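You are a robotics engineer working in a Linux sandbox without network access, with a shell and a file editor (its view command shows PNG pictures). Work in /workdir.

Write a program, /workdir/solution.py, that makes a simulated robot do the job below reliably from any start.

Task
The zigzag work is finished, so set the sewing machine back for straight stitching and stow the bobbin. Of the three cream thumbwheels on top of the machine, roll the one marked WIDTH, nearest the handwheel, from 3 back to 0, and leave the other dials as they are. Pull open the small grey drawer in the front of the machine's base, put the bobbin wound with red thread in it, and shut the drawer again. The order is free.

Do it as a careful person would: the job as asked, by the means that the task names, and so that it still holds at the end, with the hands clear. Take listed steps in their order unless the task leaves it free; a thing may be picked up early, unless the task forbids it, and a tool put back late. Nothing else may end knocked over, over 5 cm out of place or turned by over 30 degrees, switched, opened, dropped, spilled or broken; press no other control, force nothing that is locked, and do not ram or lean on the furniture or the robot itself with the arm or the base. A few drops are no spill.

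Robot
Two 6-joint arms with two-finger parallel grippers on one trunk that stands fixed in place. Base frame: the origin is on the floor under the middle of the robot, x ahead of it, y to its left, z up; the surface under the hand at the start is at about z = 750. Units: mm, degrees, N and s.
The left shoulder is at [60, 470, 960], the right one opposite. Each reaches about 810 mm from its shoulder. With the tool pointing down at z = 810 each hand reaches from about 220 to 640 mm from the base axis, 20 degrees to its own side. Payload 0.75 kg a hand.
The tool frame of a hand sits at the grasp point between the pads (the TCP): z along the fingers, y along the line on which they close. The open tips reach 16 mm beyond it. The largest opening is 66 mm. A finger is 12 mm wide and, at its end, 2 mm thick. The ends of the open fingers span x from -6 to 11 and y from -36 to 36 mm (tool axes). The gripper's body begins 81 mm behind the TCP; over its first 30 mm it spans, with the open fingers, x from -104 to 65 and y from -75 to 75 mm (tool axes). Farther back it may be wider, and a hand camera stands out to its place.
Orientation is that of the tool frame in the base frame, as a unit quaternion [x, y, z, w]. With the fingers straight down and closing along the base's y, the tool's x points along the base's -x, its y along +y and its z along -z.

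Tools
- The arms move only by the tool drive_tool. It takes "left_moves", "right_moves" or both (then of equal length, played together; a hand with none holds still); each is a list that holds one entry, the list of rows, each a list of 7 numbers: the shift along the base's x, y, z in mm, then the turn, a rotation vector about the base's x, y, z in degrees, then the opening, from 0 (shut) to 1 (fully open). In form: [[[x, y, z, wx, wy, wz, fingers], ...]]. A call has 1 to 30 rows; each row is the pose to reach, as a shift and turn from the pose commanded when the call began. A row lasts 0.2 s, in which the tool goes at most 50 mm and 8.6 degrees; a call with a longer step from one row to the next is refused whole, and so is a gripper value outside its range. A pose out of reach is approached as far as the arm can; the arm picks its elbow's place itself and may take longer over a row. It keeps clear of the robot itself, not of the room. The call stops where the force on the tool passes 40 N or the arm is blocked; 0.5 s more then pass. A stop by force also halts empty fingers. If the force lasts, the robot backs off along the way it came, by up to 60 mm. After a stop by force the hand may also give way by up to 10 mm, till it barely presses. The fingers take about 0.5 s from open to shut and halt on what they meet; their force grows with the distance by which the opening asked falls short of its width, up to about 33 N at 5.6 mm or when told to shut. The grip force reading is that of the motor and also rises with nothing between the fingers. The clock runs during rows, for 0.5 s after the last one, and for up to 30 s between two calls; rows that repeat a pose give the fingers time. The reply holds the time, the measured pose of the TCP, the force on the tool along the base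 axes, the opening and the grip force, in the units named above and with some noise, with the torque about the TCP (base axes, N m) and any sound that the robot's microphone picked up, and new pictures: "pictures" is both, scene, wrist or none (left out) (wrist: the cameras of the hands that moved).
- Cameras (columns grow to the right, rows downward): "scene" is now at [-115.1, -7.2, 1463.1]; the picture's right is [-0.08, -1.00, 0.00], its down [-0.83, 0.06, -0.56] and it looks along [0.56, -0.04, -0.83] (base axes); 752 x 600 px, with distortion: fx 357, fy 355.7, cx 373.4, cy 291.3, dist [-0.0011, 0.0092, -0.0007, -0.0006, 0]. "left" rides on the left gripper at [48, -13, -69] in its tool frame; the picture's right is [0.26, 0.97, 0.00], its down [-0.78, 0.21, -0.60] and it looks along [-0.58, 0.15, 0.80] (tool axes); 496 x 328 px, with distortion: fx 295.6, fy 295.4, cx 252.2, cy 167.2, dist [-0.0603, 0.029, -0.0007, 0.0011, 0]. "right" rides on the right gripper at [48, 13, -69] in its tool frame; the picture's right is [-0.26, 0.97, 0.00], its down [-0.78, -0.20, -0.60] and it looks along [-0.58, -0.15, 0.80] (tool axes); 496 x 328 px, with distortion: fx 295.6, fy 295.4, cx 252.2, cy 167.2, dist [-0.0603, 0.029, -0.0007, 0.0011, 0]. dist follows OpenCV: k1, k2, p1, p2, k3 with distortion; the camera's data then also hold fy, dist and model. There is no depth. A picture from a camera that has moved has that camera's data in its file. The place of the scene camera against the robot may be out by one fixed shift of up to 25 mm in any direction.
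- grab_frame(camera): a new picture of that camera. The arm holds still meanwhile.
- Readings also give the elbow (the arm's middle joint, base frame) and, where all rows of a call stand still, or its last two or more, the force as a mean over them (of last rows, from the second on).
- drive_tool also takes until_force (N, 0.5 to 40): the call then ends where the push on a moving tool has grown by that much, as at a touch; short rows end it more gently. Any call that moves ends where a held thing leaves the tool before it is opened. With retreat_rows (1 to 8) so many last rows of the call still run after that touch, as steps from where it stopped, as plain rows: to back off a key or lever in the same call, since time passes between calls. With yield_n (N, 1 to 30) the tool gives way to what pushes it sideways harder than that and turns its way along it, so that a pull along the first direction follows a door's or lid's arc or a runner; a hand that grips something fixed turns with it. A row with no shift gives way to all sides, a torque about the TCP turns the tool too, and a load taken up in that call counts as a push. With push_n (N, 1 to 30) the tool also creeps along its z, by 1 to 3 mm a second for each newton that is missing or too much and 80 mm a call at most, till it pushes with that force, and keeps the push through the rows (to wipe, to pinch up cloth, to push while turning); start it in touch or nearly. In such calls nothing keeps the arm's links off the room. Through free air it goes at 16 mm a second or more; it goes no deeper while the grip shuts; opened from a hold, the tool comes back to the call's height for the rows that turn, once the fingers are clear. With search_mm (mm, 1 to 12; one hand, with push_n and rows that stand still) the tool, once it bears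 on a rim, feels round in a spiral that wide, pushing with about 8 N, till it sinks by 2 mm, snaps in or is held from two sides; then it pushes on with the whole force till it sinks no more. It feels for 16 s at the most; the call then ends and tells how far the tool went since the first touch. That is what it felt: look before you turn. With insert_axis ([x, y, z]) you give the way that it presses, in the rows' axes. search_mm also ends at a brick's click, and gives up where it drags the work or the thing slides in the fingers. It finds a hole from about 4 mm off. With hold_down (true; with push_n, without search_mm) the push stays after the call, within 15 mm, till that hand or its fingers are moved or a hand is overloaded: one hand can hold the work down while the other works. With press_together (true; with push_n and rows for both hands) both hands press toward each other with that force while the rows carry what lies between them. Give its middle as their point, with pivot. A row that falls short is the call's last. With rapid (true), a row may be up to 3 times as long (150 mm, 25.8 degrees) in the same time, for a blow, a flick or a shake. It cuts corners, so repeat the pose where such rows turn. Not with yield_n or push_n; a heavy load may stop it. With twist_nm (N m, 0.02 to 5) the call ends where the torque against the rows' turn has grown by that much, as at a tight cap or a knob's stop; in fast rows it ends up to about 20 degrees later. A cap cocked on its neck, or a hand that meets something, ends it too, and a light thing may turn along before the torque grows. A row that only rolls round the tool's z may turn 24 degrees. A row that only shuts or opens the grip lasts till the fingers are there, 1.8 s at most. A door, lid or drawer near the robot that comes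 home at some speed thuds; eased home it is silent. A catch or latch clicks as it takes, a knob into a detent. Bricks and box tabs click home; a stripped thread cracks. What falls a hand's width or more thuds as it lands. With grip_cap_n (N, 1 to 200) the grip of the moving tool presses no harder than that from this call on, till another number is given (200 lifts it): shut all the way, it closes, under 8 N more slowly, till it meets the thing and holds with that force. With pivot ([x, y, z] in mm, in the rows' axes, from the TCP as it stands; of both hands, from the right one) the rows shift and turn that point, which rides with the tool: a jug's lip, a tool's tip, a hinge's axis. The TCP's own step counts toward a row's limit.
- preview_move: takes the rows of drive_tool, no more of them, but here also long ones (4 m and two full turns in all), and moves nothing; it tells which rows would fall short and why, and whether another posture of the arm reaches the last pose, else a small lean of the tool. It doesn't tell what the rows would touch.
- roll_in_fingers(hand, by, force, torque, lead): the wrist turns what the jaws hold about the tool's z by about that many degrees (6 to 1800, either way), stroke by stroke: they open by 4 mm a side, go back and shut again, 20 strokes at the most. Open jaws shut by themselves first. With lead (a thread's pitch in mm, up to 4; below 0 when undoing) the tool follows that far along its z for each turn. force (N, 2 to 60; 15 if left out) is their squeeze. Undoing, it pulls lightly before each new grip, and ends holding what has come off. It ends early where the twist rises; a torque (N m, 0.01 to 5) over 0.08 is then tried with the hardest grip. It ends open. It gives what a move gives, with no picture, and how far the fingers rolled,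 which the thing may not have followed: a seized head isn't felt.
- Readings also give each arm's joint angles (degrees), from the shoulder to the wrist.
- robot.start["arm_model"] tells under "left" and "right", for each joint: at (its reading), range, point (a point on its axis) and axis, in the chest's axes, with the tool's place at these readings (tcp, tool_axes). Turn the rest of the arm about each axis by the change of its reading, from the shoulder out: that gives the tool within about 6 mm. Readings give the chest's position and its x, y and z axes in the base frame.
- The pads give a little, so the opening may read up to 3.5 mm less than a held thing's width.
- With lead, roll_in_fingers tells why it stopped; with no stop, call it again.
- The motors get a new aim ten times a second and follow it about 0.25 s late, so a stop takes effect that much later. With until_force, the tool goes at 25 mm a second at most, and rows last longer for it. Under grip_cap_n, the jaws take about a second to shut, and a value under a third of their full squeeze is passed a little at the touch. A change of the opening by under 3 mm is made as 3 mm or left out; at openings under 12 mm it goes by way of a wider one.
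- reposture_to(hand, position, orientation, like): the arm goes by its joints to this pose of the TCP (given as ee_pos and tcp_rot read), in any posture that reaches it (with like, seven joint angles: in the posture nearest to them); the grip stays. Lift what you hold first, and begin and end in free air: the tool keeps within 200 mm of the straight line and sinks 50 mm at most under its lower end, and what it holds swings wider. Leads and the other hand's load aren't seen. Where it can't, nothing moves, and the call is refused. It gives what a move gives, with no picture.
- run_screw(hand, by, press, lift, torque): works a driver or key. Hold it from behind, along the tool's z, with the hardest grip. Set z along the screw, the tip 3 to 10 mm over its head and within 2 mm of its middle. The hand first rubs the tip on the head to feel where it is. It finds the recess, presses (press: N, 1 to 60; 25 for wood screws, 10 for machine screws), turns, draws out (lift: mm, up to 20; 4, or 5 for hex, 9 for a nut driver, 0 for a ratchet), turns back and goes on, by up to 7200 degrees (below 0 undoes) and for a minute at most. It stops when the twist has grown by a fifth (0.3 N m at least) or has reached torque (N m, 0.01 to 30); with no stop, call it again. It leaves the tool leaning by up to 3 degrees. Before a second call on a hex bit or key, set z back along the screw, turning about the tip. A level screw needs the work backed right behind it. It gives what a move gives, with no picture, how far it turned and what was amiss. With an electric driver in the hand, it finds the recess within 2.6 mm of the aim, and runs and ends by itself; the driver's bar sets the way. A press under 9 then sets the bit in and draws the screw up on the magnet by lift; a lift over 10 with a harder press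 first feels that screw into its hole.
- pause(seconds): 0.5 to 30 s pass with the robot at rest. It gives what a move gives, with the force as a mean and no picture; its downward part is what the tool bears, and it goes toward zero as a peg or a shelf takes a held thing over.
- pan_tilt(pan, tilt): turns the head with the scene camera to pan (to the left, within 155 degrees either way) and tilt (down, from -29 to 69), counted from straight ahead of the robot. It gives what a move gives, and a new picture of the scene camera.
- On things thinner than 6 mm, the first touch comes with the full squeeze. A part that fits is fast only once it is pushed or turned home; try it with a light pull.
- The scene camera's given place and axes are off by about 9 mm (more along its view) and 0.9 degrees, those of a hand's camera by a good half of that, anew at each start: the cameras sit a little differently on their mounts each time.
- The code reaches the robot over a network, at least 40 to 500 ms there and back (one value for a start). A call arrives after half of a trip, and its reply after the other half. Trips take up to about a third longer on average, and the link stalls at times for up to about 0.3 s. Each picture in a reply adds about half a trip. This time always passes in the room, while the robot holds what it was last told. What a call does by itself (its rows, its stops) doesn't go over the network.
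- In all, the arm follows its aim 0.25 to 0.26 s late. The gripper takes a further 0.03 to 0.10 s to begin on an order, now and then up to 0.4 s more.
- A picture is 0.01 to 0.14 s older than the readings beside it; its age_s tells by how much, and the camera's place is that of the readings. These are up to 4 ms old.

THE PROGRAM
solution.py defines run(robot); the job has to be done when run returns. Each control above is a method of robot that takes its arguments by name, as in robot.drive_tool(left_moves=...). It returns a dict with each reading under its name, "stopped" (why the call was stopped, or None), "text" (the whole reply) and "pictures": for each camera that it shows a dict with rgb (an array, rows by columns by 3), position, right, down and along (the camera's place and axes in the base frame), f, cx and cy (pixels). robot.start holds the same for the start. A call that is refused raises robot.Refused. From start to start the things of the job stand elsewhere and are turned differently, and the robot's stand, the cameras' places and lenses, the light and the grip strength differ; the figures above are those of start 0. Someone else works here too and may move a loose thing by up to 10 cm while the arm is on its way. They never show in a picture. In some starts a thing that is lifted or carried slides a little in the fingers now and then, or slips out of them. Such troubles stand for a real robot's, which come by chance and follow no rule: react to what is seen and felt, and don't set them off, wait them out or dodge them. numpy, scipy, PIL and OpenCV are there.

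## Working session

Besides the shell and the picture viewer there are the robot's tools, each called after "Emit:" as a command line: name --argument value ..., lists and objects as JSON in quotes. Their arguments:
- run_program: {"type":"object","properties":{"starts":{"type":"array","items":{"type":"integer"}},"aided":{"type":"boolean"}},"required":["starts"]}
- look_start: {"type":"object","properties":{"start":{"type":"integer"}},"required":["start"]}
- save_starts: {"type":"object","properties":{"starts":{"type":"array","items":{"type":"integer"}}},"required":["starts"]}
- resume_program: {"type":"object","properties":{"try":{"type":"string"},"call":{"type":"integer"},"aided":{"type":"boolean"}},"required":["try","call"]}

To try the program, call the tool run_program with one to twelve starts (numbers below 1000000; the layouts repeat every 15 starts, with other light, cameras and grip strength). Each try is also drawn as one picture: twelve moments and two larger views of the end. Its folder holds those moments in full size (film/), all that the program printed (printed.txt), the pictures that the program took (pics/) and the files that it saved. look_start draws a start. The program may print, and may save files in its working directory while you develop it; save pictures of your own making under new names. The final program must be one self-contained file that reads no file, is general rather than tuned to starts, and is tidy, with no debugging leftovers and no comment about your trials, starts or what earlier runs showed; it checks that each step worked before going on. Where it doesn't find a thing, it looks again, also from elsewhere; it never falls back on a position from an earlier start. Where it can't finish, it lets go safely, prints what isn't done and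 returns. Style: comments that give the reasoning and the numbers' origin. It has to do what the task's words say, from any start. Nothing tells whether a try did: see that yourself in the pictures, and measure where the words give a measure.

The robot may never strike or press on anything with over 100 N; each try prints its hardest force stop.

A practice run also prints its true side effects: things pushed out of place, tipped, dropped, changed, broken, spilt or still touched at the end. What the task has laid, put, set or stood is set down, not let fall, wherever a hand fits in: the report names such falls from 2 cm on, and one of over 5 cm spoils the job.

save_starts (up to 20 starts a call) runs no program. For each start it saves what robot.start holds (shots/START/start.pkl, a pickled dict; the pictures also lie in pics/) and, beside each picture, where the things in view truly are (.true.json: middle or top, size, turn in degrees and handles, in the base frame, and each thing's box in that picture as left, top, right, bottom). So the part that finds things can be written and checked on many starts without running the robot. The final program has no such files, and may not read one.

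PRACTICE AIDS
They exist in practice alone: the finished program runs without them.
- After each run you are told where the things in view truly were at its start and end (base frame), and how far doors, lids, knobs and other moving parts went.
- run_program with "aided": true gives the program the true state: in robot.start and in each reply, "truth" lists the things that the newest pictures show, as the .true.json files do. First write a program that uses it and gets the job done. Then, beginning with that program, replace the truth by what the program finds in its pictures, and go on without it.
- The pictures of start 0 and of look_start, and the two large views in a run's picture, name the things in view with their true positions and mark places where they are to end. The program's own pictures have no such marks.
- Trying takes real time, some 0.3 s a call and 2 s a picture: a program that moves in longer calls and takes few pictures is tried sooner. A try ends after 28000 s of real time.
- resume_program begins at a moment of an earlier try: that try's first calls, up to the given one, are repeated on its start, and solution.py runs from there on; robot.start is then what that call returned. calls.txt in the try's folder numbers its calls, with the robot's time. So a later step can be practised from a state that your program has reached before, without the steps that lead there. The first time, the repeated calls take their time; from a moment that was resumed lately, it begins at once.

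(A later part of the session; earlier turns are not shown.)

View /workdir/v/a.png

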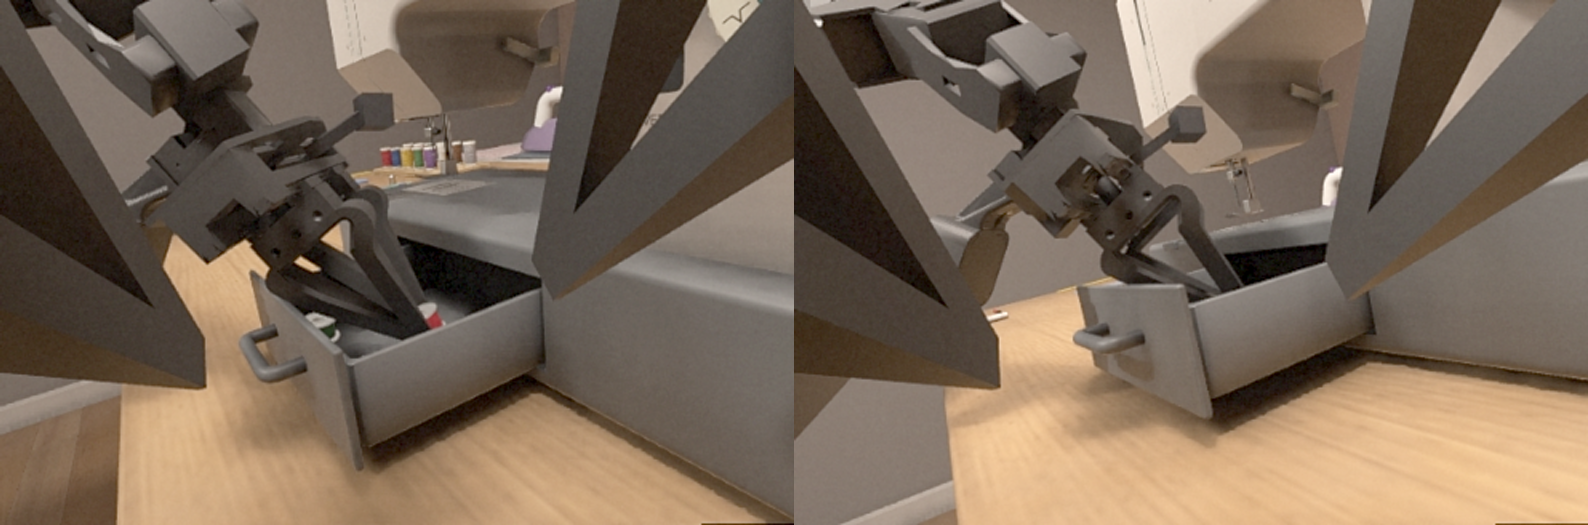

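```bash
cd /workdir/dev; ls; cat mk.sh; cat p1_vision.py
```

```text
align.py
base.py
cd.pkl
cd.py
cf.py
cf2.py
cm.pkl
cm.py
dv.py
e1.py
e2.py
e3.py
e4.py
fr.py
j1.py
j2.py
j3.py
j4.py
j5.py
kin.py
logwrap.py
mk.sh
mont.py
nt.sh
o2.py
old
ortho.py
p1_vision.py
p2_model.py
p3_hand.py
p4_job.py
rp.py
sfm.pkl
sfm.py
sfm2.pkl
sh.py
t1.py
t2.py
t3.py
t4.py
t5.py
t6.py
t7.py
t8.py
t9.py
w1.py
#!/bin/sh
cd /workdir/dev
if [ "$1" = final ]; then cat p0_head.py p1_vision.py p2_model.py p3_hand.py p4_job.py > ../solution.py
else cat p1_vision.py p2_model.py p3_hand.py p4_job.py logwrap.py > ../solution.py; fi
python3 -c "import ast;ast.parse(open('../solution.py').read())"
import contextlib
import itertools
import math

import cv2
import numpy as np
from scipy.spatial.transform import Rotation

# ---------------------------------------------------------------- geometry


def vec(*numbers):
    return np.array(numbers, float)


def unit(vector):
    return vector / np.linalg.norm(vector)


def bearing(vector):
    return math.degrees(math.atan2(vector[1], vector[0]))


def turn(rotation_vector):
    return Rotation.from_rotvec(rotation_vector, degrees=True).as_matrix()


def turn_vector(matrix):
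    return Rotation.from_matrix(matrix).as_rotvec(degrees=True)


class Frame:
    """A rigid pose: the axes (columns of R) and the origin t of one frame in another."""

    def __init__(self, R=np.eye(3), t=(0, 0, 0)):
        self.R, self.t = np.array(R, float), np.array(t, float)

    def __call__(self, points):
        return np.asarray(points, float) @ self.R.T + self.t

    def __matmul__(self, other):
        return Frame(self.R @ other.R, self(other.t))

    def inverse(self):
        return Frame(self.R.T, -self.t @ self.R)

    def moved(self, shift, rotation_vector=(0, 0, 0), pivot=(0, 0, 0)):
        """This frame turned about a pivot and shifted, all given in its own axes."""
        R = turn(rotation_vector)
        return self @ Frame(R, shift + (pivot - R @ pivot))


# ---------------------------------------------------------------- outlines in pictures
#
# A thing is described by an outline: short pieces of its edges, one a row, as
# [x, y, z, direction x, y, z, kind, radius].  The kind says what a piece looks like.
# For the two kinds of edge, the warmer or lighter side lies on the left of the piece as
# it runs in the picture.  A radius moves the piece to that side: the flank of a rod.

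WARM, LIGHT, INK = range(3)  # colour edge, brightness edge, thin dark line
PROFILES = np.array([[-1, 0, 1], [-1, 0, 1], [0.5, -1, 0.5]])  # right of, on, left of it
CONTRAST = vec(0.05, 0.20, 0.08)  # answers of that size are clear ones


def path(kind, points, step=2.0, radius=0.0):
    rows = []
    for a, b in zip(np.array(points, float), np.array(points[1:], float)):
        length = np.linalg.norm(b - a)
        count = max(1, round(length / step))
        rows += [[*(a + (b - a) * (k + 0.5) / count), *((b - a) / length), kind, radius]
                 for k in range(count)]
    return np.array(rows)


def arc(kind, centre, u, v, count, start=0, end=360):
    """Part of an ellipse, running from the half axis u toward the half axis v."""
    a = np.radians(start + (end - start) * (np.arange(count) + 0.5) / count)[:, None]
    along = np.cos(a) * v - np.sin(a) * u
    along *= np.sign(end - start) / np.linalg.norm(along, axis=1, keepdims=True)
    return np.c_[centre + np.cos(a) * u + np.sin(a) * v, along, np.full(count, kind), np.zeros(count)]


class Picture:
    """One picture with its lens.  Poses handed to it are those of a thing in the camera's frame."""

    def __init__(self, data):
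        self.rgb = data["rgb"].astype(np.float32)
        self.focal = vec(data["f"], data.get("fy", data["f"]))
        self.centre = vec(data["cx"], data["cy"])
        self.dist = np.array(data.get("dist", np.zeros(5)), float)
        axes = np.column_stack([data["right"], data["down"], data["along"]])
        self.camera = Frame(Rotation.from_matrix(axes).as_matrix(), data["position"])
        self.free = np.ones(self.rgb.shape[:2], np.uint8)  # 0 where the fingers hide the view
        # Ratios and logarithms hardly change with light and shadow; the constants keep the
        # grain of dark parts from counting.
        total = self.rgb.sum(axis=2)
        light = np.log(total + 45)
        self.planes = [(self.rgb[..., 0] - self.rgb[..., 2]) / (total + 45), light, light]

    def project(self, points):
        depth = np.maximum(points[..., 2], 1)
        x, y = np.clip(points[..., 0] / depth, -2, 2), np.clip(points[..., 1] / depth, -2, 2)
        k1, k2, p1, p2, k3 = self.dist
        r = x * x + y * y
        gain = 1 + r * (k1 + r * (k2 + r * k3))
        return self.centre + self.focal * np.stack([x * gain + 2 * p1 * x * y + p2 * (r + 2 * x * x),
                                                    y * gain + 2 * p2 * x * y + p1 * (r + 2 * y * y)], -1)

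    def ray(self, pixel):
        """The direction of a pixel in the camera's frame, with a depth of 1."""
        flat = ((np.asarray(pixel, float) - self.centre) / self.focal).reshape(1, 1, 2)
        return np.append(cv2.undistortPoints(flat, np.eye(3), self.dist).ravel(), 1)

    def shows(self, pixels):
        u, v = np.moveaxis(np.rint(pixels).astype(int), -1, 0)
        height, width = self.free.shape
        inside = (u > 2) & (u < width - 3) & (v > 2) & (v < height - 3)
        return inside & (self.free[v.clip(0, height - 1), u.clip(0, width - 1)] > 0)

    def sample(self, plane, points):
        """A plane's values at a grid of points in the camera's frame; nan where they are hidden."""
        pixels = self.project(points)
        values = cv2.remap(plane, pixels.astype(np.float32), None, cv2.INTER_LINEAR)
        return np.where(self.shows(pixels), values, np.nan)

    def trace(self, outline, pose):
        """Where the pieces fall in the picture, and the unit vectors to their left."""
        points = pose(outline[:, :3])
        along = outline[:, 3:6] @ pose.R.T
        side = np.cross(along, points)
        points = points + outline[:, 7:] * side / np.linalg.norm(side, axis=1, keepdims=True)
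        pixels = self.project(points)
        du, dv = (self.project(points + 0.1 * along) - pixels).T
        return points, pixels, np.c_[dv, -du] / (np.hypot(du, dv)[:, None] + 1e-9)

    def answer(self, outline, pixels, normals, blur):
        """How much the picture looks like each piece at pixels[trial, piece]; 1 is clear."""
        kinds = outline[:, 6].astype(int)
        result = np.zeros(pixels.shape[:2], np.float32)
        for kind in set(kinds):
            plane, these = cv2.GaussianBlur(self.planes[kind], (0, 0), blur), kinds == kind
            reach = 1.5 * blur + (1 if kind == INK else 0)
            for side, weight in zip((-1, 0, 1), PROFILES[kind] / CONTRAST[kind]):
                if weight:
                    at = (pixels[:, these] + side * reach * normals[these]).astype(np.float32)
                    result[:, these] += weight * cv2.remap(plane, at, None, cv2.INTER_LINEAR,
                                                           borderMode=cv2.BORDER_REPLICATE)
        return result * self.shows(pixels)

    def match(self, outline, pose, reach):
        """Look up to reach pixels to both sides of each piece for its edge."""
        points, pixels, normals = self.trace(outline, pose)
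        steps = np.arange(-reach, reach + 0.1, 0.25)
        answers = self.answer(outline, pixels + steps[:, None, None] * normals, normals, 0.9)
        peaks = (answers[1:-1] >= answers[:-2]) & (answers[1:-1] > answers[2:]) & (answers[1:-1] > 0.35)
        merit = peaks * np.sqrt(answers[1:-1].clip(0)) * np.exp(-(steps[1:-1, None] / reach) ** 2)
        return points, pixels, normals, steps[1:-1][merit.argmax(axis=0)], merit.max(axis=0) > 0

    def refine(self, outline, pose, sure_mm, sure_deg, reaches=(8, 5, 3, 2.5, 2.5)):
        """Pull a pose onto the edges by robust least squares; the given one counts as sure to
        sure_mm and sure_deg.  Returns the pose and which pieces are in view and which agree."""
        pivot = outline[:, :3].mean(axis=0)
        prior = np.diag(np.r_[np.ones(3) / sure_mm, np.ones(3) / sure_deg] ** 2)
        total = np.zeros(6)
        for reach in reaches:
            now = pose.moved(total[:3], total[3:], pivot)
            points, pixels, normals, misses, found = self.match(outline, now, reach)
            by_shift = np.stack([((self.project(points + 0.01 * axis) - pixels) * normals).sum(1) / 0.01
                                 for axis in pose.R.T], axis=1)
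            by_turn = np.radians(np.cross((points - now(pivot)) @ pose.R, by_shift))
            slopes, step = np.c_[by_shift, by_turn], np.zeros(6)
            for _ in range(5):  # neighbouring pieces err alike, so each counts as sure to 1.5 px only
                weights = found / (1 + ((misses - slopes @ step) / (0.3 * reach)) ** 2) / 1.5 ** 2
                step = np.linalg.solve(slopes.T * weights @ slopes + prior,
                                       slopes.T * weights @ misses - prior @ total)
            total += step
        pose = pose.moved(total[:3], total[3:], pivot)
        _, pixels, _, misses, found = self.match(outline, pose, 2.5)
        return pose, self.shows(pixels), found & (np.abs(misses) < 1.3)

    def find(self, outline, pose, span_mm, span_deg=0, axis=None, sure_deg=3.0, blur=2.5):
        """Search for a thing within span_mm (one number, or one for each of its axes) and span_deg
        about axis (the line of sight if None).  Returns its pose, the share of the pieces in view
        that agree with the picture, and how many are in view."""
        near = outline[(np.abs(self.trace(outline, pose)[1] - self.centre) < 1.4 * self.centre).all(axis=1)]
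        if len(near) < 10:
            return pose, 0.0, 0
        pivot = near[:, :3].mean(axis=0)
        sight = pose(pivot)
        if axis is None:
            axis = pose.R.T @ sight / np.linalg.norm(sight)
        # Trials lie so close that one of them is within the blur of the truth.
        pitch = 2 * blur * max(sight[2], 50) / self.focal[0]
        pitch_deg = math.degrees(pitch / np.linalg.norm(near[:, :3] - pivot, axis=1).mean())
        span = np.broadcast_to(span_mm, 3)
        shifts = np.array(list(itertools.product(*(spread(s, pitch) for s in span))))
        few = near[::1 + len(near) // 120]
        trials = []
        for angle in spread(span_deg, pitch_deg):
            turned = pose.moved(np.zeros(3), angle * axis, pivot)
            points, _, normals = self.trace(few, turned)
            scores = np.concatenate([
                np.tanh(self.answer(few, self.project(points + (part @ pose.R.T)[:, None]), normals, blur)).sum(1)
                for part in np.array_split(shifts, 1 + len(shifts) // 4000)])
            for _ in range(4):
                k = scores.argmax()
                trials.append((scores[k], Frame(turned.R, turned.t + pose.R @ shifts[k])))
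                scores[np.abs(shifts - shifts[k]).max(axis=1) < 2.5 * pitch] = -np.inf
        trials.sort(key=lambda trial: -trial[0])
        fits = [self.refine(near, start, np.maximum(span, 10), sure_deg) for _, start in trials[:6]]
        pose, seen, agree = max(fits, key=lambda fit: fit[2].sum() - 0.3 * fit[1].sum())
        return pose, (agree & seen).sum() / max(1, seen.sum()), seen.sum()


def spread(span, pitch):
    """Even steps from -span to span, no wider than pitch, with 0 among them."""
    return np.linspace(-span, span, 2 * math.ceil(span / pitch) + 1)
```

```bash
cd /workdir/dev; cat p2_model.py
```

```text
# ---------------------------------------------------------------- what the things look like
#
# The machine's frame has its origin on the table under the middle of the base, x toward the
# machine's back, y toward the needle end and z up.  All sizes are in mm and were measured on
# the machine by triangulation from close pictures.

X, Y, Z = np.eye(3)
TABLE_Z = 750.0


def lid(x, y):
    """A point on the machine's top, which slopes down to the front from x = -34 on."""
    return x, y, min(296.3, 296.3 + 0.4 * (x + 34.2))


MACHINE = np.vstack([
    arc(WARM, vec(-76.5, -90, 234), 7.9 * Z, -7.9 * Y, 16),  # teal middle of the length dial
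    arc(WARM, vec(-76.5, -121, 154), 13.7 * Z, -13.7 * Y, 20),  # and of the stitch selector
    path(LIGHT, [(-62, 180, 173.5), (-62, 100, 173.5)], 8),  # cream body against the grey bed
    path(LIGHT, [(-62, 85, 194), (-62, -25, 194)], 8),
    path(LIGHT, [(-62, -45.9, 175), (-62, -45.9, 80)], 8),
    path(LIGHT, [(-62, -52, 71.8), (-62, -185, 71.8)], 8),
    path(WARM, [(-80, -180, 4.8), (-80, -45, 4.8)], 9),  # grey base against the wood
    path(WARM, [(-80, 95, 4.8), (-80, 180, 4.8)], 9),
    path(WARM, [(-70, 196.6, 68.8), (0, 196.6, 68.8)], 9),
    path(WARM, [(-62, 185.5, 180), (-62, 185.5, 286), lid(-34, 185.5), lid(63, 185.5)], 9),  # ends
    path(WARM, [lid(63, -191.2), lid(-34, -191.2)], 9),
    path(WARM, [(-62, -191.2, 286), (-62, -191.2, 80)], 9),
    path(LIGHT, [lid(63.6, -185), lid(63.6, -85)], 8),  # back edge of the top
    path(INK, [(-62, 151.3, 238), (-62, 151.3, 283)], 8)])  # slot of the take-up lever

WHEEL_MARKS = np.vstack([  # what is printed and cut round the WIDTH wheel
    path(INK, [lid(-46.7, -92), lid(-46.1, -92)], 0.2),  # index dot
    path(INK, [lid(-46.4, -91.7), lid(-46.4, -92.3)], 0.2),
    path(LIGHT, [lid(-41.3, -73.7), lid(-38.8, -73.7), lid(-38.8, -77.7)], 1),  # corners of the slot
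    path(LIGHT, [lid(-38.8, -107.8), lid(-38.8, -111.8), lid(-41.3, -111.8)], 1),
    path(INK, [lid(-41.8 + side, -113 - 2.65 * k)  # zigzag sign
               for k, side in enumerate((0, 0.2, -0.5, 0.6, -0.9, 1.1, -1.5, 1.6, -1.9))], 1.5),
    arc(INK, vec(*lid(-20.1, -98.9)), 4.9 * X, -4.9 * Y, 14),  # bobbin sign
    arc(INK, vec(*lid(-25, -98.9)), 4.9 * X, -4.9 * Y, 8, 90, 270),
    path(INK, [lid(2, -65.7), lid(-17.6, -65.7), lid(-17.6, -79), lid(30, -79)], 3)])  # carrying handle

WHEEL = np.vstack([MACHINE, WHEEL_MARKS])
WHEEL_AXLE = vec(-44.4, -92.8, 270)  # middle of the wheel's front face, which bears the digits

# The drawer's frame has the machine's axes and lies in the middle of the handle, a U of 6 mm rod.
HANDLE_SHUT = vec(-102, 25, 39)
HANDLE_AXIS = [(14, -22.3, 0), (4.6, -22.3, 0), (1.4, -20.9, 0), (0, -17.7, 0),
               (0, 17.7, 0), (1.4, 20.9, 0), (4.6, 22.3, 0), (14, 22.3, 0)]
HANDLE = np.vstack([path(WARM, HANDLE_AXIS, 1.5, 3.05), path(WARM, HANDLE_AXIS[::-1], 1.5, 3.05)])
OPEN_DRAWER = np.vstack([HANDLE, path(WARM, [(27, 59.7, 12.4), (85, 59.7, 12.4)], 3),
                         path(WARM, [(85, -59.7, 12.4), (27, -59.7, 12.4)], 3)])
DRAWER_FLOOR = -19.0

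# The bobbin's frame lies in the middle of its underside.
BOBBIN = arc(WARM, 12 * Z, 10.3 * X, -10.3 * Y, 40)  # the grey top flange

TIP = vec(4.3, 0, 16)  # middle of the fingers' end edges, in the tool's frame
FULL_GAP = 66.0


def finger_corners(gap, side):
    """The last 30 mm of a finger as its own camera sees it, in the tool's frame."""
    corners = np.array([(15.3, 14.1, -14), (9.1, 1.5, 16), (9.3, 0, 16), (-0.6, 0, 15.8), (-11.2, 2.7, -14)])
    return (corners + gap / 2 * Y) * vec(1, side, 1)


OPEN_FINGERS = np.vstack([path(LIGHT, finger_corners(FULL_GAP, -1)),
                          path(LIGHT, finger_corners(FULL_GAP, 1)[::-1])])


def find_bobbin(picture, ground, middle, span, upright=True):
    """The red bobbin within span of a point on the plane z = 0 of the frame ground, or None.
    Standing, it shows a grey flange over a sliver of red; otherwise any small red patch counts."""
    r, g, b = np.moveaxis(np.log(cv2.GaussianBlur(picture.rgb, (0, 0), 0.6) + 12), -1, 0)
    red, warm = r - 1.5 * g + 0.5 * b, r - b  # this red is the same for wood and for grey
    xs, ys = np.meshgrid(middle[0] + spread(span[0], 2.5), middle[1] + spread(span[1], 2.5))
    places = np.stack([xs, ys, 0 * xs], axis=-1)
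    facing = (ground.inverse().t - places) * vec(1, 1, 0)
    facing /= np.linalg.norm(facing, axis=-1, keepdims=True) + 1e-9

    def ring(plane, radius, height, angles):
        points = [places + radius * facing @ turn(angle * Z).T + height * Z for angle in angles]
        return np.sort([picture.sample(plane, ground(p)) for p in points], axis=0)  # hidden ones last

    around = range(0, 360, 36)
    if upright:  # both contrasts are 0.25 to 0.6 on the bobbin; nothing else here has both over 0.1
        thread = ring(red, 9, 4.5, (-35, 0, 35)).mean(axis=0) - ring(red, 21, 6, around)[6]
        flange = ring(warm, 21, 6, around)[4] - ring(warm, 6.5, 12, range(0, 360, 60))[4]
        score = np.minimum(thread, flange)
    else:
        score = ring(red, 2, 10, (0, 120, 240)).mean(axis=0) - np.nanmax(
            np.nan_to_num(ring(red, 21, 10, around), nan=-1), axis=0).clip(np.median(red))
    score = np.nan_to_num(score)
    if score.max() < (0.1 if upright else 0.16):
        return None
    best = places.reshape(-1, 3)[score.argmax()]
    patch = (score > 0.6 * score.max()) & (np.linalg.norm(places - best, axis=-1) < 20)
    return places[patch].mean(axis=0)


def wheel_angle(picture, machine):
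    """How far the wheel's last digit on the handwheel's side stands from the index, in degrees.
    The digits are 14.7 degrees apart and the 0 is the last, so the wheel is at 0 if this is."""
    angles = np.arange(-22, 22.1, 0.25)
    a, radius = np.meshgrid(np.radians(angles - 1), np.arange(23.6, 26.3, 0.2))
    points = WHEEL_AXLE + np.stack([0 * a, -radius * np.sin(a), radius * np.cos(a)], axis=-1)
    band = picture.sample(picture.planes[LIGHT], machine(points)).mean(axis=0)
    if np.isnan(band).any():
        return None
    band = cv2.GaussianBlur(band[None], (0, 0), 5)
    ink = (cv2.morphologyEx(band, cv2.MORPH_CLOSE, np.ones((1, 45))) - band)[0]
    peaks = (ink[1:-1] >= ink[:-2]) & (ink[1:-1] > ink[2:]) & (ink[1:-1] > max(0.02, 0.35 * ink.max()))
    return angles[1:-1][peaks].max() if peaks.any() else None
```

```bash
cd /workdir/dev; cat p3_hand.py
```

```text
# ---------------------------------------------------------------- the hands
#
# The joints are soft and have friction, so the tool trails its command; where a joint turns back,
# that costs up to 20 mm.  The figures are for the three big joints (turning, shoulder, elbow) and
# come from comparing commands with the readings of pose and force.

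JOINT_GIVE = vec(0.2, 0.29, 0.12)  # degrees that a joint trails for each N m
FRICTION_FORWARD, FRICTION_BACK = vec(0.35, 1.8, 1.5), vec(-0.35, -3.4, -2.0)  # N m, rather low than high
STILL = np.zeros(3)


class Trouble(Exception):
    """A step can't be done; the text says why."""


def attitude(yaw=0.0, tilt=0.0, roll=0.0):
    """Tool axes: fingers down, swung by tilt toward the heading yaw.  With no roll the camera is
    on the side away from that heading and looks along it."""
    return turn(yaw * Z) @ turn(-tilt * Y) @ np.diag([-1.0, 1.0, -1.0]) @ turn(roll * Z)


class Posture:
    """How an arm stands, elbow up, when its TCP is at a pose."""

    def __init__(self, hand, pose):
        upper, fore, tool = hand.links
        self.pose, self.wrist = pose, pose(-tool * Z)
        span = self.wrist - hand.shoulder
        self.stretch = np.linalg.norm(span)
        raised = math.degrees(math.acos(min(1, (upper ** 2 + self.stretch ** 2 - fore ** 2)
                                            / (2 * upper * self.stretch))))
        across = unit(np.cross(Z, span))
        elbow = hand.shoulder + upper * turn(-raised * across) @ unit(span)
        self.axes, self.pivots = np.array([Z, across, across]), np.array([hand.shoulder, hand.shoulder, elbow])
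        self.angles = vec(bearing(span), math.degrees(math.acos(unit(span)[2])) - raised, 2 * raised)

    def torques(self, point, force):
        """What the joints have to exert for a force at a point."""
        return np.cross(self.axes, point - self.pivots) @ force / 1000

    def command(self, torques):
        """The commanded pose at which the joints, standing here, exert these torques."""
        trail = JOINT_GIVE * torques
        return Frame(turn(trail @ self.axes) @ self.pose.R,
                     self.pose.t + np.radians(trail) @ np.cross(self.axes, self.pose.t - self.pivots))


class Hand:
    """One arm.  Positions are those of its readings, which are some mm off, so each hand keeps
    its own idea of where a thing is, found with its own camera against its own fingers."""

    def __init__(self, robot, side):
        self.robot, self.side = robot, side
        self.sign = 1 if side == "left" else -1
        model = robot.start["arm_model"][side]
        joints = np.array([*model["point"][1::2], model["tcp"]])  # shoulder, elbow, wrist, TCP
        self.shoulder = joints[0] + robot.start["chest position"]
        self.links = np.linalg.norm(np.diff(joints, axis=0), axis=1)
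        self.skew = np.eye(3)  # true attitude = skew @ read attitude
        self.grip = 1.0
        self.take(robot.start)
        picture = Picture(robot.start["pictures"][side])
        self.mount = self.stated_mount = self.pose.inverse() @ picture.camera
        self.mount_fit = 0.7
        self.calibrate(picture)

    def take(self, reply):
        self.reply = reply
        self.read_axes = Rotation.from_quat(reply[self.side + "_tcp_rot"]).as_matrix()
        self.gap = reply[self.side + "_opening"]

    @property
    def pose(self):
        return Frame(self.skew @ self.read_axes, self.reply[self.side + "_ee_pos"])

    @property
    def tip(self):
        return self.pose(TIP)

    def stretch(self, tip, axes):
        """From shoulder to wrist, with the fingertips at a point.  The arm is straight at 606 mm;
        from about 540 on it moves coarsely, and friction alone reads near the 40 N stop."""
        return Posture(self, Frame(axes, tip - axes @ TIP)).stretch

    # ---- moving

    def drive(self, rows, **options):
        moves = {self.side + "_moves": [[[*map(float, row), self.grip] for row in rows]]}
        self.take(self.robot.drive_tool(**moves, **options))
        return self.reply["stopped"]

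    def shift(self, by, turn_by=STILL, step=25.0, push=None):
        """Move in a straight line, by rows of at most step mm and 6 degrees.  The command leads by
        what each joint's friction will cost and, for work in touch, by what makes the force push."""
        count = max(1, math.ceil(np.linalg.norm(by) / step), math.ceil(np.linalg.norm(turn_by) / 6))
        if count > 27:  # a call takes 30 rows
            for _ in range(2):
                self.shift(by / 2, turn_by / 2, step, push)
            return
        way = [Posture(self, Frame(turn(share * turn_by) @ self.read_axes, self.pose.t + share * by))
               for share in np.linspace(0, 1, count + 1)]
        torques = -way[0].torques(way[0].wrist, self.reply[self.side + "_wrist_force"])
        commanded = way[0].command(torques)
        forward = np.diff([posture.angles for posture in way], axis=0) > 0
        rows = []
        for posture, ahead in zip(way, [*forward, forward[-1]]):
            friction = np.where(ahead, FRICTION_FORWARD, FRICTION_BACK)
            if push is None:  # a joint that goes on as before has just shown its true friction
                torques = np.where(torques / friction > 0.6, torques, friction)
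            else:
                torques = friction + posture.torques(posture.pose(TIP), push)
            aim = posture.command(torques)
            rows.append(np.r_[aim.t - commanded.t, turn_vector(aim.R @ commanded.R.T)])
        stopped = self.drive([rows[0] / 2, *rows, rows[-1]])  # take up the lead, go, settle
        if stopped:
            raise Trouble(f"the {self.side} hand {stopped}")

    def reach(self, tip, axes, within=6.0, step=25.0):
        """Bring the fingertips to a point, correcting until the readings agree."""
        for _ in range(4):
            turn_by = turn_vector(self.skew.T @ axes @ self.read_axes.T)
            if np.linalg.norm(turn_by) > 3:
                self.shift(tip - axes @ TIP - self.pose.t, turn_by, step)
            elif np.linalg.norm(tip - self.tip) > within:
                self.shift(tip - self.tip, step=step)
            else:
                return
        if np.linalg.norm(tip - self.tip) > within + 8:
            raise Trouble(f"the {self.side} hand does not get to its place")

    def set_gap(self, gap, squeeze=200):
        self.grip = min(1.0, gap / FULL_GAP)
        self.drive(np.zeros((3, 6)), grip_cap_n=squeeze)

    # ---- seeing

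    def calibrate(self, picture):
        """The camera sits up to 16 mm off its stated place: find it from the open fingers."""
        if self.gap > FULL_GAP - 1 and self.mount_fit < 0.97:
            tool, agree, _ = picture.find(OPEN_FINGERS, self.stated_mount.inverse(), 20, sure_deg=0.6)
            if agree > self.mount_fit:
                self.mount, self.mount_fit = tool.inverse(), agree

    def picture(self):
        """A new picture, taken at rest, with the fingers masked."""
        self.drive(np.zeros((1, 6)), pictures="wrist")
        picture = Picture(self.reply["pictures"][self.side])
        self.calibrate(picture)
        for side in (-1, 1):
            corners = picture.project(self.mount.inverse()(finger_corners(self.gap, side)))
            corners[[0, -1]] += 20 * (corners[[0, -1]] - corners[[1, -2]])
            cv2.fillPoly(picture.free, [np.rint(corners).astype(np.int32)], 0)
        picture.free = cv2.erode(picture.free, np.ones((7, 7)))
        return picture

    def in_camera(self, frame):
        return (self.pose @ self.mount).inverse() @ frame

    def sight(self, axes):
        """The way from the camera through the gap between the open fingers."""
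        return axes @ unit(-self.mount.t)

    def locate(self, picture, outline, frame, span, sure_deg=1.0):
        """Where a thing that is expected at frame is, or None.  It stands upright at a known
        heading, so a different attitude is the hand's error; a different place is the thing's."""
        rough = span > 20
        seen, agree, count = picture.find(outline, self.in_camera(frame), span, 6 if rough else 0,
                                          sure_deg=3.0 if rough else sure_deg, blur=3.5 if rough else 2.5)
        if agree < 0.65 or count < 25:
            return None
        tool = (self.mount @ seen).inverse()
        self.skew = frame.R @ tool.R @ self.read_axes.T
        return Frame(frame.R, self.pose.t - frame.R @ tool.t)

    def look(self, name, outline, frame, span=8):
        """Locate a thing that has to be there; a second picture is searched more widely."""
        for wide in (span, span + 15):
            found = self.locate(self.picture(), outline, frame, wide)
            if found:
                return found
        raise Trouble(f"the {self.side} hand's camera does not find {name}")
```

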